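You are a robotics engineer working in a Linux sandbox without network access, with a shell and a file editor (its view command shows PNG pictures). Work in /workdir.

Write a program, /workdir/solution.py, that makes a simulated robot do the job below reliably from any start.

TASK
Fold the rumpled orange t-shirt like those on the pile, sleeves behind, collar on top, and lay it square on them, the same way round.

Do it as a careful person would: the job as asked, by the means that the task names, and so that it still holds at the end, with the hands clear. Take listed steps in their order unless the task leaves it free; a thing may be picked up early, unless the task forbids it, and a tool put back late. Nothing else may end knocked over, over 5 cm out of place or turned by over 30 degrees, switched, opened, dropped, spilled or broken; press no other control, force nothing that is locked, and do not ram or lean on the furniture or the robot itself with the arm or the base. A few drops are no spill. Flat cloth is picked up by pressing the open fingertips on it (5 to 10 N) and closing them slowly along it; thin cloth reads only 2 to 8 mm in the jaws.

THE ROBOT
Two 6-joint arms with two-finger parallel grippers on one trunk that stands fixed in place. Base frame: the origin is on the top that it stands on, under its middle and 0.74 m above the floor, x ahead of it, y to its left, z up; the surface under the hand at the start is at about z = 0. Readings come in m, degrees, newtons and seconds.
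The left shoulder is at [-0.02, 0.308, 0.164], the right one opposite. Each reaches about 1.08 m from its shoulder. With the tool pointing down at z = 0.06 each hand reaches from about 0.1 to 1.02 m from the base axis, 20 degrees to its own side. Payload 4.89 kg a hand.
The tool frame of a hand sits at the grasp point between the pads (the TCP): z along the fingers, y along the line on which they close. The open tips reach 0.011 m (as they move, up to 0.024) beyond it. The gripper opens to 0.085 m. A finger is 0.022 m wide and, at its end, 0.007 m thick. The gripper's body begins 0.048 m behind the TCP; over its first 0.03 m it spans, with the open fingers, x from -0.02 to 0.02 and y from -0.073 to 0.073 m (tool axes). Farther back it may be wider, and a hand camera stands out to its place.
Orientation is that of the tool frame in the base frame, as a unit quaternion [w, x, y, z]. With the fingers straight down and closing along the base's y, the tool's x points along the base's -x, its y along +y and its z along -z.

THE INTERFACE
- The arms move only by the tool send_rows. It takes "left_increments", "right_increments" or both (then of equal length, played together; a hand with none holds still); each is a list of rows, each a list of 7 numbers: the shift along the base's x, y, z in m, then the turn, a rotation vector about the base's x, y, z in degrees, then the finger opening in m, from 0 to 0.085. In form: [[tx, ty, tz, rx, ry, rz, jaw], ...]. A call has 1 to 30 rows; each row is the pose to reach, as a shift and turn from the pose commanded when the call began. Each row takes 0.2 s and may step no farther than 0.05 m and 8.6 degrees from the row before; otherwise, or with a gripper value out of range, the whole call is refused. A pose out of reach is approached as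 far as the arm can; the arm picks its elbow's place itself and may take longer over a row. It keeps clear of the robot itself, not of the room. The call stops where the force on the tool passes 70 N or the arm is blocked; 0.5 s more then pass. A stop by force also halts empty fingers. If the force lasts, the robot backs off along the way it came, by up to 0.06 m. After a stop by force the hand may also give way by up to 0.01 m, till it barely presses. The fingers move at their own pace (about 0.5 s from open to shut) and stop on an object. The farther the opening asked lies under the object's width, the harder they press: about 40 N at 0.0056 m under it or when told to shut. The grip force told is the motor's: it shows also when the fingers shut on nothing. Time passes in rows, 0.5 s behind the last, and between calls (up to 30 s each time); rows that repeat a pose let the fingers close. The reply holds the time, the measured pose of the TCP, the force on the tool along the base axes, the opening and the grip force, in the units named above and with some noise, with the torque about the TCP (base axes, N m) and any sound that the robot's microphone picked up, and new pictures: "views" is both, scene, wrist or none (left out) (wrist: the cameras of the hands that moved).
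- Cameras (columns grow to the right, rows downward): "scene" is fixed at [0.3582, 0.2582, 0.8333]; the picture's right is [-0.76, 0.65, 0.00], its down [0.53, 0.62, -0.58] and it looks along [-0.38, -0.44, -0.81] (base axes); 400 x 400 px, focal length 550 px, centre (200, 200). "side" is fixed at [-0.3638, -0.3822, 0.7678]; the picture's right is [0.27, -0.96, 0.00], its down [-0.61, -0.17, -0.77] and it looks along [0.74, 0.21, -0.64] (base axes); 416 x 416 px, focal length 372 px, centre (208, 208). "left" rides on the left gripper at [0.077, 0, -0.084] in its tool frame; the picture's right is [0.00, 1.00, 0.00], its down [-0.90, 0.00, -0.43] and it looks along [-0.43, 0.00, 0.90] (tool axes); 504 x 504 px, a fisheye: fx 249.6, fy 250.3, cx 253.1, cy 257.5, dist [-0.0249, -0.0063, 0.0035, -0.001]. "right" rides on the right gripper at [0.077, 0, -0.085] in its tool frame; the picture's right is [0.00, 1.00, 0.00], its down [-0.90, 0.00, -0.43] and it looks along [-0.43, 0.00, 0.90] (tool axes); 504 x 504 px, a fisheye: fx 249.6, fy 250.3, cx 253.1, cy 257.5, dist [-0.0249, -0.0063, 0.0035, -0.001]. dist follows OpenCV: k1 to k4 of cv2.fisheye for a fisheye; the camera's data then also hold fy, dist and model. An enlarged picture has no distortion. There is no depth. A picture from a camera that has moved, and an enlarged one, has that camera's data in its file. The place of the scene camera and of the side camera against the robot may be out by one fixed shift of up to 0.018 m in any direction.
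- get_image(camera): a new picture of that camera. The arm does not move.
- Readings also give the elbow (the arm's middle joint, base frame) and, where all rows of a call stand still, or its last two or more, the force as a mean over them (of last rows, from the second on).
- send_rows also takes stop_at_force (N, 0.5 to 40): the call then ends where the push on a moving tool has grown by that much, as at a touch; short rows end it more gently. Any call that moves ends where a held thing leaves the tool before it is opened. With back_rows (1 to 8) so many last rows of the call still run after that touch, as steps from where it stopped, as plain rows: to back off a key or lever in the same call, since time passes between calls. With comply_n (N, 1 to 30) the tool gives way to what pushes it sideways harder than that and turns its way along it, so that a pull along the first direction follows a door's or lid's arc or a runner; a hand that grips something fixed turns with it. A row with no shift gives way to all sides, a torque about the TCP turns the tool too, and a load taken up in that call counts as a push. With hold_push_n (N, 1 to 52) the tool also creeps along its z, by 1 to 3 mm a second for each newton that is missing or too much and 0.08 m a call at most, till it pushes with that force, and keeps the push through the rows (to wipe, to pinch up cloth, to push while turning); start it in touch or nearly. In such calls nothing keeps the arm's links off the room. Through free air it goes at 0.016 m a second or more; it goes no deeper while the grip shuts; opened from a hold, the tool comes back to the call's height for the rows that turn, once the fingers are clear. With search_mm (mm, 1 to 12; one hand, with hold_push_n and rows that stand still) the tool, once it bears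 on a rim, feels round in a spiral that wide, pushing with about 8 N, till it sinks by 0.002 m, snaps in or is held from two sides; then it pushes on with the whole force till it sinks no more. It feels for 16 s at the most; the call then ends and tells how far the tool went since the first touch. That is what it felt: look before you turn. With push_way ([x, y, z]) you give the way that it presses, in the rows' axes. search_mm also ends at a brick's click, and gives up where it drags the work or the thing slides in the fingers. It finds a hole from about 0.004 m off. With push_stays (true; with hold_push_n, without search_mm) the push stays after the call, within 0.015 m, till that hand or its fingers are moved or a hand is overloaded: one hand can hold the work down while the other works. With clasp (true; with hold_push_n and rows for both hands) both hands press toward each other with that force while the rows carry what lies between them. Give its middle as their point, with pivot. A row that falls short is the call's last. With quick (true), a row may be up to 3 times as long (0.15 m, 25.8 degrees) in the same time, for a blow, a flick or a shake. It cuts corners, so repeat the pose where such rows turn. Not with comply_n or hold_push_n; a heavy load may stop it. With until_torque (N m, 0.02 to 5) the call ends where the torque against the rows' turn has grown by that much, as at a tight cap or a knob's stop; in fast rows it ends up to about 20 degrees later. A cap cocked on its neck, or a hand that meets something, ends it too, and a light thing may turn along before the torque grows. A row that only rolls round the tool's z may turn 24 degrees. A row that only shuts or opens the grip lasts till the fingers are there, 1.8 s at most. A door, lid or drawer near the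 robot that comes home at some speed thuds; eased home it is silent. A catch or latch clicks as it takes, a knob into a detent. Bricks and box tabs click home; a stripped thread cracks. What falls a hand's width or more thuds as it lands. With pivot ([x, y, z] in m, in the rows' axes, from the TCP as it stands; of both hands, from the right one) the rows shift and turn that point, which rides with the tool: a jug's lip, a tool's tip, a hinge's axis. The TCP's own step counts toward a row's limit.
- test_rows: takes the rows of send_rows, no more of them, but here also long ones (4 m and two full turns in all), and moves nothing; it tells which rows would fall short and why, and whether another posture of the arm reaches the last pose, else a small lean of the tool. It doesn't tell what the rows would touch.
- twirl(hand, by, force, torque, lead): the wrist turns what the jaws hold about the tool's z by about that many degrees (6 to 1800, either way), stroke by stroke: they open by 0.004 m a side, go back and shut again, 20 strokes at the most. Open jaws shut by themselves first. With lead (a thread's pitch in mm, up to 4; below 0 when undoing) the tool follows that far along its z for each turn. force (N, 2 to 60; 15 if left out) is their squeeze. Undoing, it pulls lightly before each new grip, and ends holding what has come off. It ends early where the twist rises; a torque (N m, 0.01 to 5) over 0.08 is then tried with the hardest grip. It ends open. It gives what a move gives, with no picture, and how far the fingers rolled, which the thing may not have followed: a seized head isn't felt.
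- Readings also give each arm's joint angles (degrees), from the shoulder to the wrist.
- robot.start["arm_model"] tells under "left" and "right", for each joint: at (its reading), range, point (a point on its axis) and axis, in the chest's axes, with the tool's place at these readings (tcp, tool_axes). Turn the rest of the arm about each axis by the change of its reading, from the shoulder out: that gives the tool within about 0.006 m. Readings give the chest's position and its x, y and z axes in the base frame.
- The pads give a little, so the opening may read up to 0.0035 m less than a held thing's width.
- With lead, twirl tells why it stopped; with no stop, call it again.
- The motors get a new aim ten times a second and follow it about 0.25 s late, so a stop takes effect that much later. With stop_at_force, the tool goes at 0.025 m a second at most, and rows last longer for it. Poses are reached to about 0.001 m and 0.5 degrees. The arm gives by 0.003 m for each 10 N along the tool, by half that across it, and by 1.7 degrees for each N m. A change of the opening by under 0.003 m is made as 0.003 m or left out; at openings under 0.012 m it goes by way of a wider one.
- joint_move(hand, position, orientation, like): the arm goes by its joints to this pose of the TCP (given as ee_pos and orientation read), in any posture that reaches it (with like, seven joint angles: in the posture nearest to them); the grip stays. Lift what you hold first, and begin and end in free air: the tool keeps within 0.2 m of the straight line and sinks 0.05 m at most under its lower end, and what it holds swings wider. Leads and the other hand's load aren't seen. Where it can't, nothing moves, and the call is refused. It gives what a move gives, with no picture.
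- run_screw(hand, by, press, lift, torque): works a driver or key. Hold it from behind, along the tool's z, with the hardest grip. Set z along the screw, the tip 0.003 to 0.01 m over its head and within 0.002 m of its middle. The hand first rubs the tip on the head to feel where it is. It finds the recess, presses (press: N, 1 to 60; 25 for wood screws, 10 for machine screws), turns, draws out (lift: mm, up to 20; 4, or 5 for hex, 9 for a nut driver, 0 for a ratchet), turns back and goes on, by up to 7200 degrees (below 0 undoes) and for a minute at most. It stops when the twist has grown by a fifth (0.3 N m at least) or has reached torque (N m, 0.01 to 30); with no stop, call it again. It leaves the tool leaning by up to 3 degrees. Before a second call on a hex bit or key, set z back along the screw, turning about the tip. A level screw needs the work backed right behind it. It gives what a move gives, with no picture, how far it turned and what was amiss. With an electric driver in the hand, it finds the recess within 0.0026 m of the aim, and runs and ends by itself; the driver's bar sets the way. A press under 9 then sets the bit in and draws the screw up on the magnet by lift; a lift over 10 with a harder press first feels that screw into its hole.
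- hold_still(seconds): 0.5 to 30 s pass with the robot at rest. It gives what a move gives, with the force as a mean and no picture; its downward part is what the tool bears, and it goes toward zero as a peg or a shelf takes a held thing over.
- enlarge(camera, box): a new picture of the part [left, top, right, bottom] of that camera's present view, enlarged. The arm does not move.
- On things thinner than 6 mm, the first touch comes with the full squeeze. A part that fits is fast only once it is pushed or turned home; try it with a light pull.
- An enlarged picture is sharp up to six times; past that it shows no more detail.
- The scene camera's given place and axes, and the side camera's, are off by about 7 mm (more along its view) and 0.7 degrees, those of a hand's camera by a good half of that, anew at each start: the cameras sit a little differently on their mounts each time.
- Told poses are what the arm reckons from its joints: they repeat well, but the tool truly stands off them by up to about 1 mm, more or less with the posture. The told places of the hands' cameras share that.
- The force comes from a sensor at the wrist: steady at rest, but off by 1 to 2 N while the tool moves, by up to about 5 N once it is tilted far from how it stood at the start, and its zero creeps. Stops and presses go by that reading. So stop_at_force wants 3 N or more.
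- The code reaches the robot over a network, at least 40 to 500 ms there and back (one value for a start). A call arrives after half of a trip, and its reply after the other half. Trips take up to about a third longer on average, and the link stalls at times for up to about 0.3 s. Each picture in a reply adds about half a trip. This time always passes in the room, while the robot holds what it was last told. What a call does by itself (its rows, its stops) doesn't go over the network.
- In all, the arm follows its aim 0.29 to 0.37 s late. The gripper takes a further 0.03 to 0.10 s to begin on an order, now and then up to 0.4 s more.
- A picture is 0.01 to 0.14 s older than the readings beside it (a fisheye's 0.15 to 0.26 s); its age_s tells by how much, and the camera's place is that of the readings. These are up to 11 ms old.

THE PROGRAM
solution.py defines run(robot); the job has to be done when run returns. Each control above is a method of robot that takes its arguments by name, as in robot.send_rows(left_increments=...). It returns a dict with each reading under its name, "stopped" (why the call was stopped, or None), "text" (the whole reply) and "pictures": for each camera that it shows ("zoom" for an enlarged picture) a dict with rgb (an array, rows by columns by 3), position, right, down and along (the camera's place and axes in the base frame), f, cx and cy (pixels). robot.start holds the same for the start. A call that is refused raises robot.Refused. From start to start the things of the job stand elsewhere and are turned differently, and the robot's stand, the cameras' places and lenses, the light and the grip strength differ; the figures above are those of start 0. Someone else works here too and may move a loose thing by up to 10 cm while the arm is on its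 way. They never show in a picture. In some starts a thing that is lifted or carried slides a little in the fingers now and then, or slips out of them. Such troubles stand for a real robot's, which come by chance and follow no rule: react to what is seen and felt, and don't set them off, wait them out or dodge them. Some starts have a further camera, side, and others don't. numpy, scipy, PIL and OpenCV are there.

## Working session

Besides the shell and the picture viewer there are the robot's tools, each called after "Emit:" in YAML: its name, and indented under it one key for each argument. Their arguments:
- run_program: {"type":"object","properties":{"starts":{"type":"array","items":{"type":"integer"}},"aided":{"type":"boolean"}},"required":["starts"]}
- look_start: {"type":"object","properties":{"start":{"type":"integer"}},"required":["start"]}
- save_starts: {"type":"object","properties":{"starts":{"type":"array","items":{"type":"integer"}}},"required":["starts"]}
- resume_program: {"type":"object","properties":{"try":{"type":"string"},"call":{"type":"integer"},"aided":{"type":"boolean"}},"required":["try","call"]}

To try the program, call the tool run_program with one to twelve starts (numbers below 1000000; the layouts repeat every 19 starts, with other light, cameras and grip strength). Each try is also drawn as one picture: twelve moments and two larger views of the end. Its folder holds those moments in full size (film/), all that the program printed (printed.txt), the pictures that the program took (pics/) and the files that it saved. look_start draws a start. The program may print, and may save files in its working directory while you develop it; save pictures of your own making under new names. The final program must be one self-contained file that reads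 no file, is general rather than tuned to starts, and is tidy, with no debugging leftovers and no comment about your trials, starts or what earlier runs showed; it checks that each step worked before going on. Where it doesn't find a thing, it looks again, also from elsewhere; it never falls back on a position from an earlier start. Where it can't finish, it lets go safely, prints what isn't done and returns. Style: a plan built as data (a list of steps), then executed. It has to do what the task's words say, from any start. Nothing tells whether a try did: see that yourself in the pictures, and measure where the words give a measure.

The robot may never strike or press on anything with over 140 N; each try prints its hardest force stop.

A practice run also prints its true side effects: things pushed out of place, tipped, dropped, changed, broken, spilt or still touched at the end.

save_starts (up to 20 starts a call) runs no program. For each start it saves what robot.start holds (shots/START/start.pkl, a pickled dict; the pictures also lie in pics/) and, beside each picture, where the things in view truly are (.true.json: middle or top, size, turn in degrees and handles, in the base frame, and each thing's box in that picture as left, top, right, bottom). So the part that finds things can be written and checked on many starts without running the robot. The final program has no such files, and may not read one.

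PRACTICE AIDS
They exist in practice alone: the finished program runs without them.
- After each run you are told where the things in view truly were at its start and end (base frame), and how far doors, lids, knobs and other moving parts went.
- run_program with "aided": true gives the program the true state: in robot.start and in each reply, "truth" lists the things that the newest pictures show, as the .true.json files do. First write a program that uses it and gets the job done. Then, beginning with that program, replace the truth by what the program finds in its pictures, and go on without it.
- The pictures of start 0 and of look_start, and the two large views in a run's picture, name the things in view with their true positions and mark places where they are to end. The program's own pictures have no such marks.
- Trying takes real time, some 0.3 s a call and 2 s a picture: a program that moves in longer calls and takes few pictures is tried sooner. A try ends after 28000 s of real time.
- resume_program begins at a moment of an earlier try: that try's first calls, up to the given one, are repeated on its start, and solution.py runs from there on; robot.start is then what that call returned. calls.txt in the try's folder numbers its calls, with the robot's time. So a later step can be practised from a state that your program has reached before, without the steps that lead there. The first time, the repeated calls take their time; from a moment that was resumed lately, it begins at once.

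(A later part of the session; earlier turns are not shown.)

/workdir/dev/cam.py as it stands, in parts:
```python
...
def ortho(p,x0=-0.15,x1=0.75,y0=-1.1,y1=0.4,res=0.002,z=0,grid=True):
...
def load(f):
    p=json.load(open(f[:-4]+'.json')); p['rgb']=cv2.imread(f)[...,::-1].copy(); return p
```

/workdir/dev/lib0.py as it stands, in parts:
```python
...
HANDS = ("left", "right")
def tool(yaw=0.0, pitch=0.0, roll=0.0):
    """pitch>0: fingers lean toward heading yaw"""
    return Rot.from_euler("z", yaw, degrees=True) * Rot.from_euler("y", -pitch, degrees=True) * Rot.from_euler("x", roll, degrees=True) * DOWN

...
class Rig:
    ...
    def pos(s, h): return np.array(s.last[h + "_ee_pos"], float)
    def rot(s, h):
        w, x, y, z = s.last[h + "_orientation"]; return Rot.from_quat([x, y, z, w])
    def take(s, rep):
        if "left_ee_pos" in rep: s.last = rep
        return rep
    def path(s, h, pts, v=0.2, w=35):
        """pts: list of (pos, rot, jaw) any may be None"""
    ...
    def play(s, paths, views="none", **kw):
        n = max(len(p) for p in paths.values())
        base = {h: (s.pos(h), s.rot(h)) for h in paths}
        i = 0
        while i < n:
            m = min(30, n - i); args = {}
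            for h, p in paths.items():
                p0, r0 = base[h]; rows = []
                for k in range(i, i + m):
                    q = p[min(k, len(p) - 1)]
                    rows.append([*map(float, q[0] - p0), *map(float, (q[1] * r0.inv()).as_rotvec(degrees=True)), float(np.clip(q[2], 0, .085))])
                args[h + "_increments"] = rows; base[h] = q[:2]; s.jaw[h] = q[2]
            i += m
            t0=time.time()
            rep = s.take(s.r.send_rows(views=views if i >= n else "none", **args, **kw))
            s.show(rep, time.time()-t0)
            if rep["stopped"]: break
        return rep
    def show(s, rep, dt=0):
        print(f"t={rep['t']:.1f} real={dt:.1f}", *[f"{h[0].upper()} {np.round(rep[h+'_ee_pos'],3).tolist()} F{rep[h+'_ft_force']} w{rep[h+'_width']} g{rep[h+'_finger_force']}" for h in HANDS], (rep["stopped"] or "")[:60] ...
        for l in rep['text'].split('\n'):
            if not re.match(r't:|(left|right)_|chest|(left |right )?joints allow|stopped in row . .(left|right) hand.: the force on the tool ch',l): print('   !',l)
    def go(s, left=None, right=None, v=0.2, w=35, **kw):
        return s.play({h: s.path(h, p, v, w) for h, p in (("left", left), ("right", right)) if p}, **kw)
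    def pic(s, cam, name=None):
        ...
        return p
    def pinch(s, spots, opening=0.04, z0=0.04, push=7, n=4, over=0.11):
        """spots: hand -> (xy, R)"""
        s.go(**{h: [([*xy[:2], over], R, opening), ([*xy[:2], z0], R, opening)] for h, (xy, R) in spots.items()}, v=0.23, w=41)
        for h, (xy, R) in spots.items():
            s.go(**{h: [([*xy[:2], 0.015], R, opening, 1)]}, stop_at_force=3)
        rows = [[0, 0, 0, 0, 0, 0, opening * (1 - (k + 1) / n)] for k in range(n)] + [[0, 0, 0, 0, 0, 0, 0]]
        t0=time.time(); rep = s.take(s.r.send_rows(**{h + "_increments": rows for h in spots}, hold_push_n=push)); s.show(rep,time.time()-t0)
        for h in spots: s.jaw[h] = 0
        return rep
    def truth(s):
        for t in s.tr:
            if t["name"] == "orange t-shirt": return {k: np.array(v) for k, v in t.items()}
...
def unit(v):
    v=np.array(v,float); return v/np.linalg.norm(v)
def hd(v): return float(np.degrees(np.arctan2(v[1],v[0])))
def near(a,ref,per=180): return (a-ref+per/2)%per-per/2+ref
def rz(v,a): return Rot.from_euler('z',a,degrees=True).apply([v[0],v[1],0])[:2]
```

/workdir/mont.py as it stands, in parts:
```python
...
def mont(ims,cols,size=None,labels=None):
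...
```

View /workdir/v/a.png

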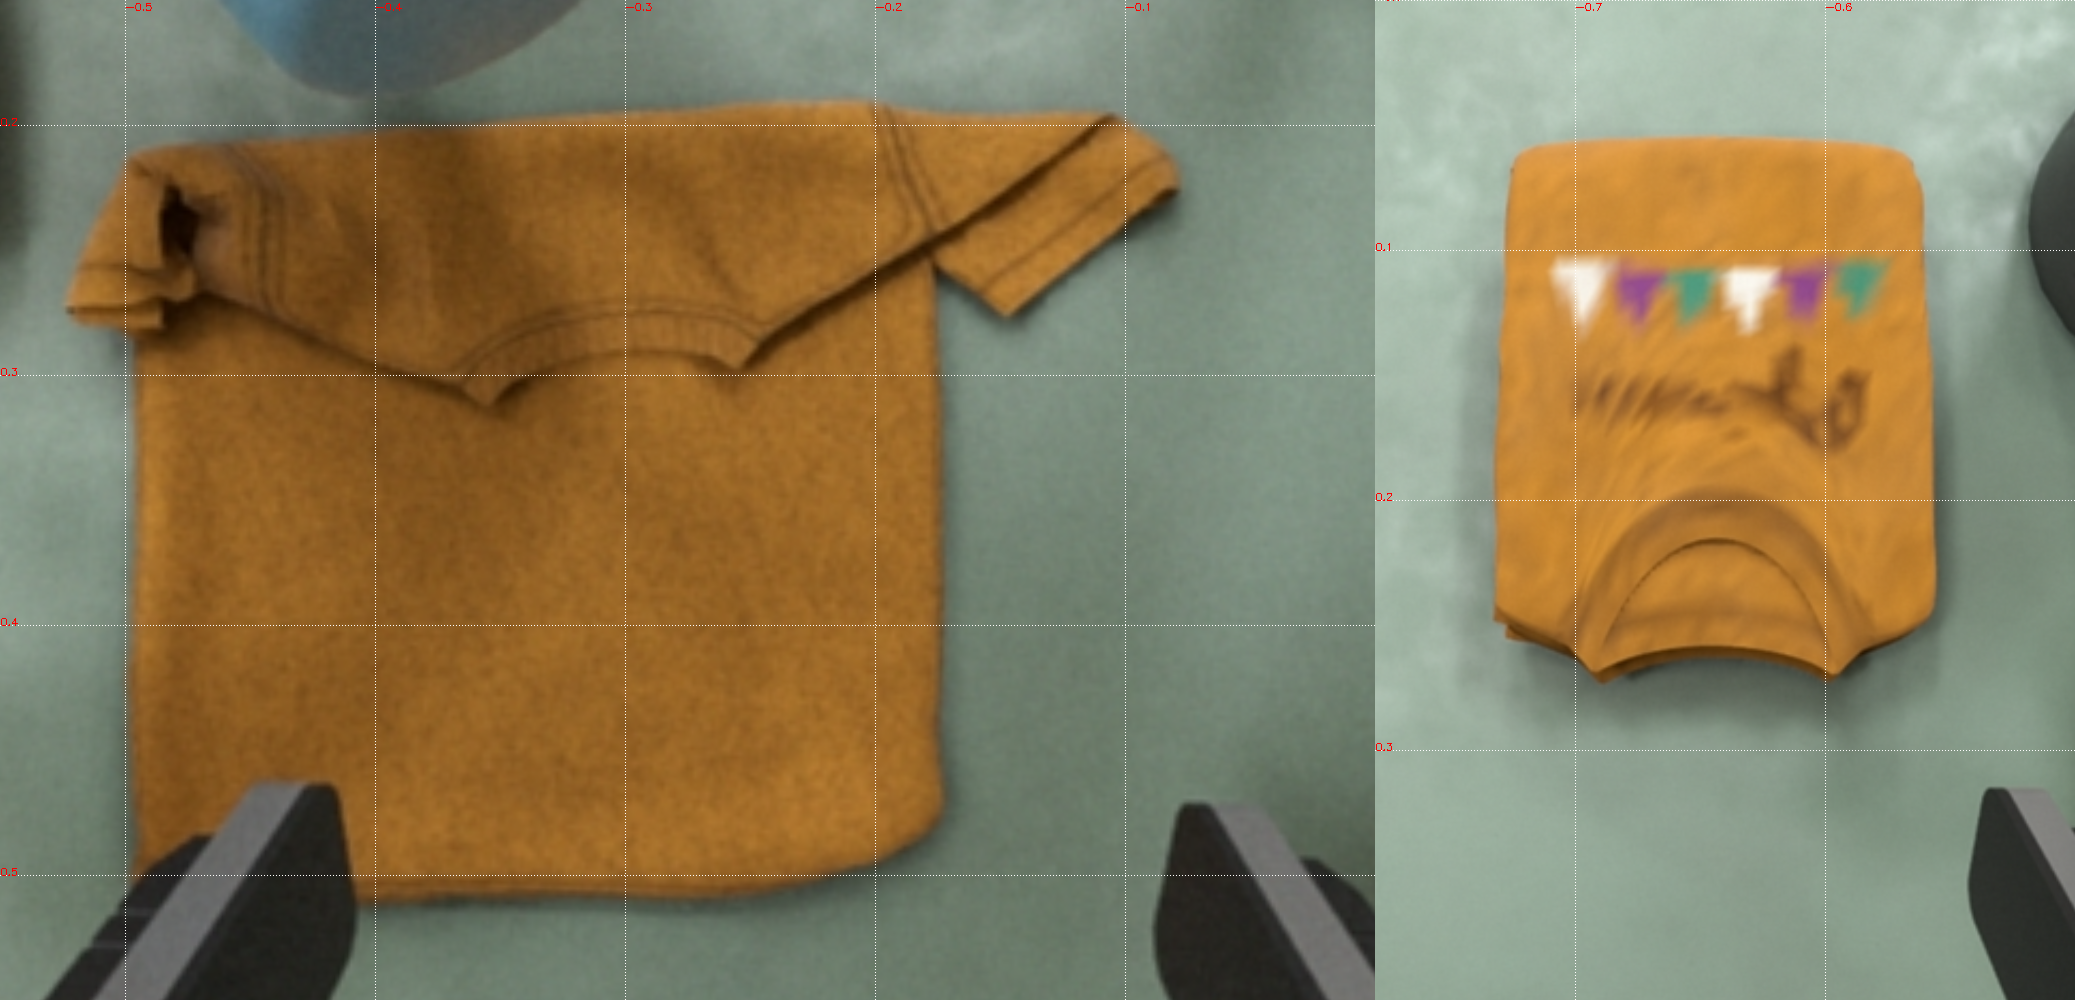

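```bash
cd /workdir && python3 - <<'E'
s=open('dev/lib0.py').read()
i=s.index('    def pinch('); j=s.index('    def truth')
s=s[:i]+'''    def pinch(s, spots, opening=0.04, z0=0.037, n=3, over=0.11, deeper=0.0005):
        """spots: hand -> (xy of the tips, R)"""
        def at(xy,R,z):
            zt=R.apply([0,0,1]); return np.array([xy[0],xy[1],z-0.0225])-0.0225*zt
        s.go(**{h: [(at(xy,R,over), R, opening), (at(xy,R,z0), R, opening)] for h, (xy, R) in spots.items()}, v=0.23, w=41)
        for h, (xy, R) in spots.items():
            s.go(**{h: [(at(xy,R,0.015), R, opening, 1)]}, stop_at_force=3)
        t0=time.time(); rep = s.take(s.r.send_rows(**{h + "_increments": [[0, 0, -deeper, 0, 0, 0, opening * (1 - (k + 1) / n)] for k in range(n)] for h in spots})); s.show(rep,time.time()-t0)
        for h in spots: s.jaw[h] = 0
        return rep
'''+s[j:]
s=s.replace('if rep["stopped"]: break','if rep["stopped"] or "out of reach" in rep["text"]: break')
open('dev/lib0.py','w').write(s)
E
cat > dev/e5.py <<'E'
def queries(robot,g,seed):
    rng=np.random.default_rng(seed); out=[]
    def rnd(h,p):
        b=np.array([0.06,0.42 if h=='left' else -0.42]); be=hd(p[:2]-b)
        t=rng.uniform(0,45); d=rng.uniform(0,2*np.pi)
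        yaw=be+rng.uniform(-140,140)
        return yaw,Rot.from_rotvec(np.radians(t)*np.array([np.cos(d),np.sin(d),0]))
    def rows(h,p,yaw,tilt,jaw,via):
        p0,r0=g.pos(h),g.rot(h); R=[]; P=[]
        for k in range(4):
            q=p0+(via-p0)*(k+1)/4; r=tool(yaw*(k+1)/4); P.append((q,r))
        for k in range(26):
            f=(k+1)/26; P.append((via+(p-via)*f,Rot.from_rotvec(tilt.as_rotvec()*f)*tool(yaw)))
        rr=[]
        for q,r in P:
            rr.append([*map(float,q-p0),*map(float,(r*r0.inv()).as_rotvec(degrees=True)),jaw])
        return rr,[(q,r.as_quat()) for q,r in P]
    for i in range(90):
        jaw=float(rng.choice([0.0,0.04]))
        if i%2:
            a=np.radians(rng.uniform(-130,100)); u=np.array([np.cos(a),np.sin(a),0]); z=rng.choice([0.03,0.03,0.1,0.3])
            p=np.array([0.06,-0.42,z])+u*0.08; via=p+u*0.25
            yaw,t=rnd('right',via); yaw=float(np.clip(yaw,-170,170))
            rr,P=rows('right',p,yaw,t,jaw,via); args={'right_increments':rr}; PP={'right':P}
        else:
            c=np.array([rng.uniform(0.2,0.5),rng.uniform(-0.3,-0.1),rng.choice([0.03,0.03,0.2])]); a=np.radians(rng.uniform(30,150)); u=np.array([np.cos(a),np.sin(a),0])
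            args={};PP={}
            for h,sg in (('left',1),('right',-1)):
                p=c+sg*u*0.03; via=c+sg*u*0.2
                yaw,t=rnd(h,via); yaw=float(np.clip(yaw,-170,170))
                args[h+'_increments'],PP[h]=rows(h,p,yaw,t,jaw,via)
        try: txt=robot.test_rows(**args)['text']
        except robot.Refused as e: txt='refused '+str(e)
        out.append((PP,txt,jaw,{h:(g.pos(h),g.rot(h).as_quat()) for h in HANDS}))
    pickle.dump(out,open('q.pkl','wb'))
def run(robot):
    g = Rig(robot)
    T=g.truth(); seed=int(abs(T['centre'][0])*1000+abs(T['centre'][1])*1e6)
    g.go(left=[([0.35,0.12,0.4],tool(0))],right=[([0.42,-0.5,0.3],tool(0))])
    queries(robot,g,seed)
    A=T['own_corners'][3]; a=near(hd(T['neck']-T['centre'])-187,0,360)
    g.go(right=[([0.36,-0.25,0.2],)])
    g.pinch({'right':(A[:2]+rz([-0.004,-0.004],a),tool(a))})
    g.go(right=[([A[0],A[1],0.2],),([0.36,-0.1,0.5],tool(7))],v=0.22)
    g.go(right=[([0.38,-0.12,0.44],),([0.42,-0.55,0.06],)],v=0.2,left=[(None,None,None,6),([0.42,-0.2,0.28],tool(0,-25))])
    g.pic('left')
    T=g.truth(); B=T['own_corners'][2]
    g.pinch({'left':(B,tool(-45))})
    g.go(left=[([B[0],B[1],0.15],),([0.5,-0.08,0.40],tool(-45))],right=[([0.42,-0.5,0.15],),([0.5,-0.48,0.40],)])
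    g.go(left=[([0.5,-0.05,0.40],None,None,1)],right=[([0.5,-0.51,0.40],None,None,1)],stop_at_force=3)
    l,r=g.pos('left'),g.pos('right')
    g.go(left=[([0.49,l[1],0.33],),([0.24,l[1],0.045],),(None,None,0.04,1),([0.24,l[1],0.15],),([0.42,-0.2,0.3],tool(0,-25),0.085)],
         right=[([0.52,r[1],0.33],),([0.28,r[1],0.045],),(None,None,0.04,1),([0.3,r[1],0.15],),([0.42,-0.62,0.25],)])
    g.pic('left')
    T=g.truth(); H=sorted(T['own_corners'][:2],key=lambda p:p[1])
    if abs(H[1][1]-H[0][1])<0.24: return
    g.go(left=[([0.42,-0.12,0.15],tool(0))])
    g.pinch({'right':(H[0][:2]+[-0.008,0.015],tool(90)),'left':(H[1][:2]+[-0.008,-0.015],tool(-90))})
    l,r=g.pos('left'),g.pos('right')
    g.go(left=[([0.45,l[1],0.25],),([0.48,-0.10,0.47],)],right=[([0.47,r[1],0.25],),([0.52,-0.37,0.47],)])
    g.go(left=[([0.48,-0.085,0.47],None,None,1)],right=[([0.52,-0.385,0.47],None,None,1)],stop_at_force=3)
    g.pic('side'); g.pic('scene')
    l,r=g.pos('left'),g.pos('right'); w=np.linalg.norm(l-r)-0.005
    e=np.array([0.25,-0.40,0.045]); el=e+w*unit([-0.35,0.94,0])
    g.go(left=[(el,),(None,None,0.04,1),(el+[0,0,0.1],),([0.42,-0.15,0.35],tool(0,-25),0.085)],
         right=[(e,),(None,None,0.04,1),(e+[0.02,0,0.1],),([0.35,-0.7,0.25],tool(45))],v=0.15)
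    g.pic('left')
E
cat dev/lib0.py dev/e5.py > solution.py
```

```text
(no output)
```

Emit:
run_program:
  starts: [17,2,6,8,13,16,0,1,4,5,9,12]
  aided: true

```text
start 17: the program ran to its end; ended at 80 s after 116 calls; force stops 0; side effects: promo tee is still touched; picture: runs/007_start17/film.png
truly, at the start (base frame, m): orange t-shirt middle [0.263, -0.092, 0.026], its own corners (two of the hem, then the upper outer ends) [[0.267, -0.073, 0.001], [0.215, -0.115, 0.001], [0.182, -0.141, 0.005], [0.327, -0.016, 0.001]], the middle of its top edge [0.149, -0.107, 0.001], 24% lying open; folded orange t-shirt middle [0.157, -0.645, 0.052], turned -91.0 degrees; folded orange t-shirt middle [0.169, -0.647, 0.031], turned -90.0 degrees; folded orange t-shirt middle [0.162, -0.644, 0.01], turned -93.0 degrees
truly, at the end (base frame, m): orange t-shirt middle [0.337, -0.235, 0.015], its own corners (two of the hem, then the upper outer ends) [[0.266, -0.407, 0.05], [0.178, -0.12, 0.043], [0.406, -0.034, 0.001], [0.429, -0.398, 0.001]], the middle of its top edge [0.508, -0.198, 0.004], 61% lying open; yellow plug middle [0.214, 0.072, 0.008], turned -90.0 degrees; yellow lead middle [0.18, 0.126, 0.003]; folded orange t-shirt middle [0.157, -0.645, 0.052], turned -91.0 degrees; folded orange t-shirt middle [0.169, -0.647, 0.031], turned -90.0 degrees; folded orange t-shirt middle [0.162, -0.644, 0.01], turned -93.0 degrees; yellow plug middle [0.214, 0.18, 0.008], turned -90.0 degrees; white plug middle [0.216, 0.224, 0.008], turned -90.0 degrees; white lead middle [0.18, 0.279, 0.003]

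start 2: the program ran to its end; ended at 74 s after 116 calls; force stops 0; side effects: promo tee is still touched; picture: runs/007_start2/film.png
truly, at the start (base frame, m): orange t-shirt middle [0.255, -0.074, 0.026], its own corners (two of the hem, then the upper outer ends) [[0.261, -0.056, 0.001], [0.204, -0.091, 0.001], [0.168, -0.113, 0.005], [0.327, -0.006, 0.001]], the middle of its top edge [0.14, -0.076, 0.001], 24% lying open; yellow plug middle [0.214, 0.072, 0.008], turned -90.0 degrees; yellow lead middle [0.18, 0.126, 0.003]; yellow plug middle [0.214, 0.18, 0.008], turned -90.0 degrees; white plug middle [0.217, 0.224, 0.008], turned -90.0 degrees
truly, at the end (base frame, m): orange t-shirt middle [0.337, -0.235, 0.014], its own corners (two of the hem, then the upper outer ends) [[0.265, -0.415, 0.05], [0.176, -0.116, 0.042], [0.414, -0.053, 0.009], [0.419, -0.425, 0.001]], the middle of its top edge [0.506, -0.202, 0.003], 62% lying open; yellow plug middle [0.214, 0.072, 0.008], turned -90.0 degrees; yellow lead middle [0.18, 0.126, 0.003]; folded orange t-shirt middle [0.158, -0.649, 0.031], turned -74.0 degrees; folded orange t-shirt middle [0.146, -0.652, 0.052], turned -75.0 degrees; folded orange t-shirt middle [0.151, -0.643, 0.01], turned -77.0 degrees; yellow plug middle [0.214, 0.18, 0.008], turned -90.0 degrees; white plug middle [0.217, 0.224, 0.008], turned -90.0 degrees; white lead middle [0.18, 0.279, 0.003]

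start 6: the program ran to its end; ended at 78 s after 116 calls; force stops 0; side effects: promo tee is still touched; picture: runs/007_start6/film.png
truly, at the start (base frame, m): orange t-shirt middle [0.264, -0.112, 0.026], its own corners (two of the hem, then the upper outer ends) [[0.265, -0.093, 0.001], [0.22, -0.143, 0.001], [0.193, -0.175, 0.005], [0.314, -0.027, 0.001]], the middle of its top edge [0.154, -0.147, 0.001], 24% lying open; yellow plug middle [0.214, 0.072, 0.008], turned -90.0 degrees; folded orange t-shirt middle [0.121, -0.662, 0.052], turned -83.0 degrees; folded orange t-shirt middle [0.133, -0.657, 0.031], turned -82.0 degrees; yellow plug middle [0.214, 0.18, 0.008], turned -90.0 degrees; yellow lead middle [0.18, 0.126, 0.003]
truly, at the end (base frame, m): orange t-shirt middle [0.341, -0.232, 0.016], its own corners (two of the hem, then the upper outer ends) [[0.266, -0.414, 0.043], [0.183, -0.107, 0.071], [0.374, -0.043, 0.002], [0.419, -0.415, 0.001]], the middle of its top edge [0.512, -0.198, 0.007], 59% lying open; yellow plug middle [0.214, 0.072, 0.008], turned -90.0 degrees; yellow lead middle [0.18, 0.126, 0.003]; folded orange t-shirt middle [0.133, -0.657, 0.031], turned -82.0 degrees; folded orange t-shirt middle [0.121, -0.662, 0.052], turned -83.0 degrees; folded orange t-shirt middle [0.127, -0.654, 0.01], turned -84.0 degrees; yellow plug middle [0.214, 0.18, 0.008], turned -90.0 degrees; white lead middle [0.18, 0.279, 0.003]

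start 8: the program ran to its end; ended at 82 s after 116 calls; force stops 0; side effects: promo tee is still touched; picture: runs/007_start8/film.png
truly, at the start (base frame, m): orange t-shirt middle [0.249, -0.133, 0.026], its own corners (two of the hem, then the upper outer ends) [[0.262, -0.12, 0.001], [0.195, -0.127, 0.001], [0.154, -0.132, 0.005], [0.343, -0.103, 0.001]], the middle of its top edge [0.144, -0.086, 0.001], 24% lying open; yellow plug middle [0.214, 0.072, 0.008], turned -90.0 degrees; yellow lead middle [0.18, 0.126, 0.003]; yellow plug middle [0.214, 0.18, 0.008], turned -90.0 degrees
truly, at the end (base frame, m): orange t-shirt middle [0.336, -0.241, 0.014], its own corners (two of the hem, then the upper outer ends) [[0.277, -0.416, 0.052], [0.17, -0.117, 0.044], [0.41, -0.049, 0.01], [0.411, -0.41, 0.001]], the middle of its top edge [0.506, -0.202, 0.003], 61% lying open; yellow plug middle [0.214, 0.072, 0.008], turned -90.0 degrees; folded orange t-shirt middle [0.181, -0.608, 0.031], turned -79.0 degrees; folded orange t-shirt middle [0.169, -0.613, 0.052], turned -80.0 degrees; folded orange t-shirt middle [0.175, -0.604, 0.01], turned -81.0 degrees; yellow lead middle [0.18, 0.126, 0.003]; yellow plug middle [0.214, 0.18, 0.008], turned -90.0 degrees; white plug middle [0.217, 0.224, 0.008], turned -90.0 degrees; white lead middle [0.18, 0.279, 0.003]

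start 13: the program ran to its end; ended at 103 s after 116 calls; force stops 0; side effects: promo tee is still touched; picture: runs/007_start13/film.png
truly, at the start (base frame, m): orange t-shirt middle [0.267, -0.086, 0.026], its own corners (two of the hem, then the upper outer ends) [[0.272, -0.068, 0.001], [0.217, -0.105, 0.001], [0.182, -0.129, 0.005], [0.336, -0.015, 0.001]], the middle of its top edge [0.152, -0.094, 0.001], 24% lying open; yellow plug middle [0.214, 0.072, 0.008], turned -90.0 degrees; folded orange t-shirt middle [0.159, -0.631, 0.052], turned -98.0 degrees; folded orange t-shirt middle [0.169, -0.64, 0.031], turned -97.0 degrees; yellow plug middle [0.214, 0.18, 0.008], turned -90.0 degrees; yellow lead middle [0.18, 0.126, 0.003]; folded orange t-shirt middle [0.163, -0.636, 0.01], turned -100.0 degrees; white plug middle [0.216, 0.224, 0.008], turned -90.0 degrees
truly, at the end (base frame, m): orange t-shirt middle [0.333, -0.235, 0.014], its own corners (two of the hem, then the upper outer ends) [[0.265, -0.415, 0.051], [0.177, -0.12, 0.053], [0.403, -0.052, 0.014], [0.443, -0.401, 0.002]], the middle of its top edge [0.5, -0.191, 0.002], 61% lying open; yellow plug middle [0.214, 0.072, 0.008], turned -90.0 degrees; folded orange t-shirt middle [0.159, -0.631, 0.052], turned -98.0 degrees; folded orange t-shirt middle [0.169, -0.64, 0.031], turned -97.0 degrees; folded orange t-shirt middle [0.163, -0.636, 0.01], turned -100.0 degrees; yellow lead middle [0.18, 0.126, 0.003]; yellow plug middle [0.214, 0.18, 0.008], turned -90.0 degrees; white plug middle [0.216, 0.224, 0.008], turned -90.0 degrees; white lead middle [0.18, 0.279, 0.003]

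start 16: the program ran to its end; ended at 106 s after 116 calls; force stops 0; side effects: promo tee is still touched; picture: runs/007_start16/film.png
truly, at the start (base frame, m): orange t-shirt middle [0.241, -0.134, 0.026], its own corners (two of the hem, then the upper outer ends) [[0.252, -0.119, 0.001], [0.187, -0.135, 0.001], [0.146, -0.145, 0.005], [0.33, -0.092, 0.001]], the middle of its top edge [0.13, -0.101, 0.001], 24% lying open; folded orange t-shirt middle [0.226, -0.602, 0.052], turned -71.0 degrees; folded orange t-shirt middle [0.237, -0.601, 0.031], turned -70.0 degrees; yellow plug middle [0.214, 0.072, 0.008], turned -90.0 degrees; folded orange t-shirt middle [0.23, -0.596, 0.01], turned -73.0 degrees; yellow lead middle [0.18, 0.126, 0.003]; yellow plug middle [0.214, 0.18, 0.008], turned -90.0 degrees; white plug middle [0.216, 0.224, 0.008], turned -90.0 degrees
truly, at the end (base frame, m): orange t-shirt middle [0.338, -0.26, 0.015], its own corners (two of the hem, then the upper outer ends) [[0.284, -0.41, 0.041], [0.185, -0.108, 0.068], [0.405, -0.072, 0.001], [0.4, -0.439, 0.001]], the middle of its top edge [0.508, -0.247, 0.003], 58% lying open; folded orange t-shirt middle [0.236, -0.6, 0.031], turned -74.0 degrees; yellow plug middle [0.214, 0.072, 0.008], turned -90.0 degrees; folded orange t-shirt middle [0.211, -0.615, 0.052], turned -76.0 degrees; folded orange t-shirt middle [0.231, -0.608, 0.01], turned -75.0 degrees; yellow lead middle [0.18, 0.126, 0.003]; yellow plug middle [0.214, 0.18, 0.008], turned -90.0 degrees

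start 0: the program ran to its end; ended at 80 s after 116 calls; force stops 0; side effects: promo tee is still touched; picture: runs/007_start0/film.png
truly, at the start (base frame, m): orange t-shirt middle [0.213, -0.163, 0.026], its own corners (two of the hem, then the upper outer ends) [[0.222, -0.146, 0.001], [0.16, -0.173, 0.001], [0.122, -0.189, 0.005], [0.295, -0.107, 0.001]], the middle of its top edge [0.099, -0.148, 0.001], 24% lying open; yellow plug middle [0.164, 0.022, 0.008], turned -90.0 degrees
truly, at the end (base frame, m): orange t-shirt middle [0.332, -0.242, 0.013], its own corners (two of the hem, then the upper outer ends) [[0.266, -0.415, 0.047], [0.168, -0.113, 0.047], [0.41, -0.046, 0.013], [0.43, -0.414, 0.001]], the middle of its top edge [0.507, -0.203, 0.002], 63% lying open; yellow plug middle [0.164, 0.022, 0.008], turned -90.0 degrees; yellow lead middle [0.13, 0.076, 0.003]; yellow plug middle [0.164, 0.13, 0.008], turned -90.0 degrees; white plug middle [0.167, 0.174, 0.008], turned -90.0 degrees; folded orange t-shirt middle [0.121, -0.683, 0.052], turned -106.0 degrees; folded orange t-shirt middle [0.125, -0.683, 0.01], turned -107.0 degrees; folded orange t-shirt middle [0.129, -0.691, 0.031], turned -105.0 degrees; white lead middle [0.13, 0.229, 0.003]

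start 1: the program ran to its end; ended at 72 s after 116 calls; force stops 0; side effects: promo tee is still touched; picture: runs/007_start1/film.png
truly, at the start (base frame, m): orange t-shirt middle [0.15, -0.148, 0.026], its own corners (two of the hem, then the upper outer ends) [[0.162, -0.133, 0.001], [0.096, -0.146, 0.001], [0.055, -0.154, 0.005], [0.241, -0.11, 0.001]], the middle of its top edge [0.041, -0.109, 0.001], 24% lying open; folded orange t-shirt middle [0.153, -0.624, 0.052], turned -79.0 degrees; folded orange t-shirt middle [0.165, -0.619, 0.031], turned -78.0 degrees; yellow plug middle [0.164, 0.022, 0.008], turned -90.0 degrees; folded orange t-shirt middle [0.158, -0.615, 0.01], turned -80.0 degrees; yellow plug middle [0.164, 0.13, 0.008], turned -90.0 degrees; yellow lead middle [0.13, 0.076, 0.003]; white plug middle [0.166, 0.174, 0.008], turned -90.0 degrees
truly, at the end (base frame, m): orange t-shirt middle [0.337, -0.231, 0.014], its own corners (two of the hem, then the upper outer ends) [[0.265, -0.414, 0.046], [0.168, -0.114, 0.05], [0.379, -0.037, 0.003], [0.421, -0.409, 0.001]], the middle of its top edge [0.503, -0.188, 0.002], 61% lying open; yellow plug middle [0.164, 0.022, 0.008], turned -90.0 degrees; yellow lead middle [0.13, 0.076, 0.003]; folded orange t-shirt middle [0.165, -0.619, 0.031], turned -78.0 degrees; folded orange t-shirt middle [0.153, -0.624, 0.052], turned -79.0 degrees; folded orange t-shirt middle [0.158, -0.615, 0.01], turned -80.0 degrees; yellow plug middle [0.164, 0.13, 0.008], turned -90.0 degrees; white plug middle [0.166, 0.174, 0.008], turned -90.0 degrees; white lead middle [0.13, 0.229, 0.003]; white plug middle [0.166, 0.282, 0.008], turned -90.0 degrees

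start 4: the program ran to its end; ended at 83 s after 116 calls; force stops 0; side effects: promo tee is still touched; picture: runs/007_start4/film.png
truly, at the start (base frame, m): orange t-shirt middle [0.215, -0.12, 0.026], its own corners (two of the hem, then the upper outer ends) [[0.223, -0.103, 0.001], [0.164, -0.135, 0.001], [0.127, -0.155, 0.005], [0.292, -0.057, 0.001]], the middle of its top edge [0.1, -0.116, 0.001], 24% lying open; yellow plug middle [0.164, 0.022, 0.008], turned -90.0 degrees; folded orange t-shirt middle [0.109, -0.682, 0.052], turned -88.0 degrees; folded orange t-shirt middle [0.122, -0.682, 0.031], turned -87.0 degrees; yellow plug middle [0.164, 0.13, 0.008], turned -90.0 degrees
truly, at the end (base frame, m): orange t-shirt middle [0.331, -0.229, 0.013], its own corners (two of the hem, then the upper outer ends) [[0.266, -0.413, 0.044], [0.17, -0.116, 0.05], [0.405, -0.034, 0.008], [0.439, -0.411, 0.009]], the middle of its top edge [0.492, -0.186, 0.002], 62% lying open; yellow plug middle [0.164, 0.022, 0.008], turned -90.0 degrees; yellow lead middle [0.13, 0.076, 0.003]; yellow plug middle [0.164, 0.13, 0.008], turned -90.0 degrees; white plug middle [0.166, 0.174, 0.008], turned -90.0 degrees; folded orange t-shirt middle [0.122, -0.682, 0.031], turned -87.0 degrees; folded orange t-shirt middle [0.115, -0.679, 0.01], turned -90.0 degrees; white lead middle [0.13, 0.229, 0.003]; white plug middle [0.166, 0.282, 0.008], turned -90.0 degrees

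start 5: the program crashed; ended at 32 s after 100 calls; force stops 0; side effects: promo tee is still touched; picture: runs/007_start5/film.png
truly, at the start (base frame, m): orange t-shirt middle [0.124, -0.205, 0.026], its own corners (two of the hem, then the upper outer ends) [[0.137, -0.191, 0.001], [0.07, -0.2, 0.001], [0.029, -0.205, 0.005], [0.217, -0.173, 0.001]], the middle of its top edge [0.018, -0.16, 0.001], 24% lying open; yellow plug middle [0.164, 0.022, 0.008], turned -90.0 degrees; folded orange t-shirt middle [0.098, -0.648, 0.052], turned -104.0 degrees; folded orange t-shirt middle [0.106, -0.658, 0.031], turned -103.0 degrees; folded orange t-shirt middle [0.102, -0.649, 0.01], turned -106.0 degrees; yellow plug middle [0.164, 0.13, 0.008], turned -90.0 degrees
truly, at the end (base frame, m): orange t-shirt middle [0.372, -0.357, 0.024], its own corners (two of the hem, then the upper outer ends) [[0.468, -0.306, 0.005], [0.423, -0.213, 0.002], [0.263, -0.235, 0.001], [0.422, -0.491, 0.088]], the middle of its top edge [0.335, -0.353, 0.016], 37% lying open; yellow plug middle [0.164, 0.022, 0.008], turned -90.0 degrees; yellow lead middle [0.13, 0.076, 0.003]; folded orange t-shirt middle [0.098, -0.648, 0.052], turned -104.0 degrees; folded orange t-shirt middle [0.106, -0.658, 0.031], turned -103.0 degrees; folded orange t-shirt middle [0.102, -0.649, 0.01], turned -106.0 degrees; yellow plug middle [0.164, 0.13, 0.008], turned -90.0 degrees; white plug middle [0.166, 0.174, 0.008], turned -90.0 degrees
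Traceback (most recent call last):
  File "solution.py", line 144, in run
    g.pinch({'left':(B,tool(-45))})
    ~~~~~~~^^^^^^^^^^^^^^^^^^^^^^^^
  File "solution.py", line 77, in pinch
    s.go(**{h: [(at(xy,R,0.015), R, opening, 1)]}, stop_at_force=3)
    ~~~~^^^^^^^^^^^^^^^^^^^^^^^^^^^^^^^^^^^^^^^^^^^^^^^^^^^^^^^^^^^
  File "solution.py", line 60, in go
    return s.play({h: s.path(h, p, v, w) for h, p in (("left", left), ("right", right)) if p}, **kw)
           ~~~~~~^^^^^^^^^^^^^^^^^^^^^^^^^^^^^^^^^^^^^^^^^^^^^^^^^^^^^^^^^^^^^^^^^^^^^^^^^^^^^^^^^^^
  File "solution.py", line 51, in play
    rep = s.take(s.r.send_rows(views=views if i >= n else "none", **args, **kw))
                 ~~~~~~~~~~~~~^^^^^^^^^^^^^^^^^^^^^^^^^^^^^^^^^^^^^^^^^^^^^^^^^
Refused: row 1 steps farther than a row can; nothing moved

start 9: the program ran to its end; ended at 89 s after 116 calls; force stops 0; side effects: promo tee is still touched; picture: runs/007_start9/film.png
truly, at the start (base frame, m): orange t-shirt middle [0.103, -0.155, 0.026], its own corners (two of the hem, then the upper outer ends) [[0.109, -0.137, 0.001], [0.053, -0.174, 0.001], [0.017, -0.197, 0.005], [0.173, -0.086, 0.001]], the middle of its top edge [-0.012, -0.16, 0.001], 24% lying open; yellow plug middle [0.164, -0.028, 0.008], turned -90.0 degrees; yellow plug middle [0.164, 0.08, 0.008], turned -90.0 degrees; white plug middle [0.166, 0.124, 0.008], turned -90.0 degrees; yellow lead middle [0.13, 0.026, 0.003]
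truly, at the end (base frame, m): orange t-shirt middle [0.338, -0.227, 0.015], its own corners (two of the hem, then the upper outer ends) [[0.266, -0.413, 0.046], [0.184, -0.109, 0.065], [0.392, -0.044, 0.007], [0.417, -0.398, 0.001]], the middle of its top edge [0.504, -0.194, 0.003], 59% lying open; yellow plug middle [0.164, -0.028, 0.008], turned -90.0 degrees; yellow lead middle [0.13, 0.026, 0.003]; yellow plug middle [0.164, 0.08, 0.008], turned -90.0 degrees; white plug middle [0.166, 0.124, 0.008], turned -90.0 degrees; white lead middle [0.13, 0.179, 0.003]; folded orange t-shirt middle [0.129, -0.715, 0.031], turned -79.0 degrees; folded orange t-shirt middle [0.116, -0.72, 0.052], turned -80.0 degrees; folded orange t-shirt middle [0.122, -0.711, 0.01], turned -82.0 degrees; white plug middle [0.166, 0.232, 0.008], turned -90.0 degrees; grey parts tray middle [0.375, -0.48, -0.331], turned -90.0 degrees

start 12: the program ran to its end; ended at 97 s after 116 calls; force stops 0; side effects: promo tee is still touched; picture: runs/007_start12/film.png
truly, at the start (base frame, m): orange t-shirt middle [0.181, -0.136, 0.026], its own corners (two of the hem, then the upper outer ends) [[0.189, -0.119, 0.001], [0.13, -0.151, 0.001], [0.093, -0.172, 0.005], [0.257, -0.073, 0.001]], the middle of its top edge [0.066, -0.133, 0.001], 24% lying open; yellow plug middle [0.164, 0.022, 0.008], turned -90.0 degrees; wiring chart middle [0.497, 0.38, 0.133], turned -90.0 degrees; yellow plug middle [0.164, 0.13, 0.008], turned -90.0 degrees; white plug middle [0.166, 0.174, 0.008], turned -90.0 degrees
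truly, at the end (base frame, m): orange t-shirt middle [0.335, -0.238, 0.013], its own corners (two of the hem, then the upper outer ends) [[0.265, -0.413, 0.046], [0.17, -0.113, 0.045], [0.412, -0.047, 0.01], [0.424, -0.419, 0.001]], the middle of its top edge [0.5, -0.196, 0.003], 61% lying open; yellow plug middle [0.164, 0.022, 0.008], turned -90.0 degrees; yellow lead middle [0.13, 0.076, 0.003]; yellow plug middle [0.164, 0.13, 0.008], turned -90.0 degrees; white plug middle [0.166, 0.174, 0.008], turned -90.0 degrees; folded orange t-shirt middle [0.086, -0.662, 0.031], turned -82.0 degrees; folded orange t-shirt middle [0.08, -0.658, 0.01], turned -84.0 degrees; white lead middle [0.13, 0.229, 0.003]; white plug middle [0.166, 0.282, 0.008], turned -90.0 degrees
```

```bash
cd /workdir; cat > grid.py <<'E'
import sys,glob,os; sys.path.insert(0,'dev')
from cam import *; from mont import mont
run=sys.argv[1]; pat=sys.argv[2]; cols=int(sys.argv[3]) if len(sys.argv)>3 else 6; res=float(sys.argv[4]) if len(sys.argv)>4 else 0.002
box=eval(sys.argv[5]) if len(sys.argv)>5 else (0.0,0.68,-0.62,0.08)
ims=[];l=[]
for d in sorted(glob.glob(f'runs/{run}_*'),key=lambda d:int(d.split('start')[1])):
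    for pt in pat.split(','):
        for f in sorted(glob.glob(f'{d}/{pt}.pkl')):
            p=pickle.load(open(f,'rb'))[0]; ims.append(ortho(p,*box,res,z=0.005,grid=False) if p.get('model') or 'zoom' in f else cv2.resize(p['rgb'][...,::-1],(len(np.arange(box[2],box[3],res)),len(np.arange(box[0],box[1],res))))); l.append(d.split('start')[1]+' '+os.path.basename(f)[1:-4])
cv2.imwrite('v/a.png',mont(ims,cols,None,l))
E
python3 grid.py 007 'p*_left' 9 0.003; grep -h '!' runs/007*/log.txt | cut -c1-200 | head -20; cat runs/007_start1/log.txt | cut -c1-150
```

```text
   ! the left forearm leant on something, up to 51 N
   ! stops so far: 1
   ! stopped in row 17 (left hand): the arm was blocked; the commanded pose is now the measured one
   ! stops so far: 1
   ! stops so far: 1
   ! stops so far: 1
   ! stops so far: 1
   ! stops so far: 1
   ! the left forearm leant on something, up to 60 N
   ! stops so far: 2
   ! stopped in row 24 (left hand): the arm was blocked; the commanded pose is now the measured one
   ! the left forearm leant on something, up to 5 N
   ! stops so far: 2
   ! stops so far: 2
   ! stops so far: 2
   ! stops so far: 2
   ! stops so far: 2
   ! stops so far: 2
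   ! stops so far: 2
   ! right hand out of reach, approached as far as the arm can: row 17 (row 17: the arm would meet the robot's body; short by 0.027 m and 0.0 degrees)
t=1.9 real=2.8 L [0.349, 0.12, 0.4] F[-0.3, -1.1, -0.1] w0.085 g0.0 R [0.42, -0.5, 0.3] F[-0.4, -0.2, 0.2] w0.085 g0.0 
t=9.4 real=2.7 L [0.35, 0.119, 0.4] F[-0.3, -0.4, -0.7] w0.085 g0.1 R [0.36, -0.25, 0.2] F[-0.2, -0.5, -0.1] w0.085 g0.1 
t=11.5 real=10.4 L [0.35, 0.119, 0.4] F[-0.2, -0.7, -0.2] w0.085 g0.0 R [0.236, -0.112, 0.037] F[-0.2, 0.0, 0.5] w0.0406 g0.1 
t=12.9 real=34.1 L [0.35, 0.119, 0.4] F[-0.2, -0.6, -0.2] w0.085 g0.2 R [0.236, -0.112, 0.026] F[-0.2, -0.1, 2.1] w0.041 g0.2 stopped in row 1 (right 
t=19.7 real=194.3 L [0.35, 0.119, 0.4] F[-0.3, -0.7, -0.5] w0.085 g0.1 R [0.236, -0.112, 0.027] F[-1.1, -1.1, 6.8] w0.0074 g10.3 
t=22.7 real=75.5 L [0.35, 0.119, 0.4] F[-0.2, -0.9, -0.6] w0.085 g0.1 R [0.359, -0.1, 0.498] F[-0.5, -0.6, -1.2] w0.007 g9.7 
t=26.6 real=86.1 L [0.417, -0.195, 0.283] F[-3.2, 0.6, -0.3] w0.085 g0.0 R [0.414, -0.493, 0.111] F[-0.4, -0.6, -0.7] w0.007 g9.9 stopped in row 17 (l
   ! the left forearm leant on something, up to 44 N
   ! stops so far: 1
   ! stopped in row 17 (left hand): the arm was blocked; the commanded pose is now the measured one
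pic 1 left None 4.2s
    {'centre': [0.383, -0.356, 0.024], 'top_z': 0.108, 'own_corners': [[0.466, -0.333, 0.01], [0.394, -0.216, 0.001], [0.327, -0.167, 0.003], [0.422, 
t=29.2 real=47.8 L [0.327, -0.167, 0.037] F[-0.3, -0.3, 0.0] w0.0406 g0.1 R [0.414, -0.492, 0.111] F[0.2, -0.5, -0.2] w0.007 g10.1 
   ! stops so far: 1
t=30.7 real=29.5 L [0.327, -0.167, 0.024] F[-0.1, -1.1, 1.3] w0.041 g0.1 R [0.414, -0.492, 0.111] F[0.3, -0.6, -0.3] w0.007 g10.4 stopped in row 1 (le
   ! stops so far: 1
t=37.4 real=101.4 L [0.327, -0.167, 0.026] F[-1.3, -0.6, 5.2] w0.0039 g5.9 R [0.414, -0.492, 0.111] F[0.3, -0.4, -0.1] w0.007 g10.0 
   ! stops so far: 1
t=40.5 real=51.8 L [0.5, -0.08, 0.397] F[-0.2, -1.2, -0.6] w0.0035 g5.1 R [0.499, -0.48, 0.4] F[-0.7, 0.8, 0.2] w0.0074 g10.2 
   ! stops so far: 1
t=42.0 real=24.5 L [0.501, -0.066, 0.398] F[-0.5, -3.6, 0.1] w0.0039 g5.7 R [0.5, -0.493, 0.4] F[-0.3, 2.3, -0.1] w0.0082 g10.8 stopped in row 1 (left
   ! stops so far: 1
t=47.9 real=82.1 L [0.415, -0.198, 0.299] F[-2.8, -0.1, -0.1] w0.0846 g0.1 R [0.42, -0.62, 0.249] F[-0.1, 0.1, 0.3] w0.0398 g0.0 stopped in row 24 (le
   ! the left forearm leant on something, up to 69 N
   ! stops so far: 2
   ! stopped in row 24 (left hand): the arm was blocked; the commanded pose is now the measured one
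pic 2 left None 2.2s
    {'centre': [0.324, -0.318, 0.006], 'top_z': 0.039, 'own_corners': [[0.494, -0.492, 0.002], [0.513, -0.198, 0.002], [0.248, -0.069, 0.009], [0.289,
t=49.7 real=2.4 L [0.42, -0.12, 0.15] F[-0.3, -0.4, 0.0] w0.0846 g0.1 R [0.42, -0.62, 0.249] F[-0.1, 0.2, 0.6] w0.0398 g0.0 
   ! stops so far: 2
t=52.9 real=7.3 L [0.505, -0.214, 0.036] F[0.5, 0.1, 0.0] w0.0406 g0.1 R [0.486, -0.477, 0.038] F[-0.4, -0.2, 0.8] w0.0398 g0.1 
   ! stops so far: 2
t=54.7 real=21.8 L [0.506, -0.214, 0.037] F[0.6, 0.2, 0.0] w0.0406 g0.0 R [0.486, -0.477, 0.025] F[-0.6, -0.2, 3.1] w0.0402 g0.2 stopped in row 1 (rig
   ! stops so far: 2
t=56.2 real=27.9 L [0.505, -0.213, 0.024] F[-0.1, -0.8, 2.1] w0.0406 g0.1 R [0.486, -0.477, 0.025] F[-0.7, -0.1, 1.6] w0.0402 g0.0 stopped in row 1 (l
   ! stops so far: 2
t=63.3 real=154.4 L [0.505, -0.213, 0.026] F[-0.5, -0.9, 3.8] w0.0039 g5.3 R [0.486, -0.477, 0.026] F[-1.2, 0.4, 5.8] w0.0051 g4.9 
   ! stops so far: 2
t=66.6 real=60.4 L [0.48, -0.1, 0.467] F[-0.2, -0.3, -1.2] w0.0039 g5.1 R [0.52, -0.37, 0.468] F[-0.6, 0.1, -0.1] w0.0043 g3.8 
   ! stops so far: 2
t=68.0 real=22.2 L [0.48, -0.089, 0.47] F[-0.1, -2.3, 0.5] w0.0039 g4.9 R [0.52, -0.38, 0.47] F[-0.7, 1.5, 0.2] w0.0043 g3.2 stopped in row 1 (right h
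   ! stops so far: 2
pic 3 side None 1.9s
    {'centre': [0.497, -0.219, 0.247], 'top_z': 0.465, 'own_corners': [[0.521, -0.395, 0.448], [0.48, -0.076, 0.451], [0.503, -0.042, 0.119], [0.521, 
pic 4 scene None 2.2s
    {'centre': [0.498, -0.219, 0.247], 'top_z': 0.465, 'own_corners': [[0.521, -0.395, 0.448], [0.48, -0.076, 0.451], [0.508, -0.043, 0.119], [0.522, 
t=72.3 real=75.1 L [0.167, -0.127, 0.068] F[0.4, -2.0, 0.1] w0.0039 g5.1 R [0.264, -0.399, 0.068] F[-0.4, 0.9, 0.7] w0.0047 g3.1 
   ! right hand out of reach, approached as far as the arm can: row 17 (row 17: the arm would meet the robot's body; short by 0.027 m and 0.0 degrees)
   ! stops so far: 2
pic 5 left None 3.4s
    {'centre': [0.337, -0.231, 0.014], 'top_z': 0.063, 'own_corners': [[0.265, -0.414, 0.047], [0.168, -0.114, 0.05], [0.379, -0.037, 0.003], [0.421, 
```

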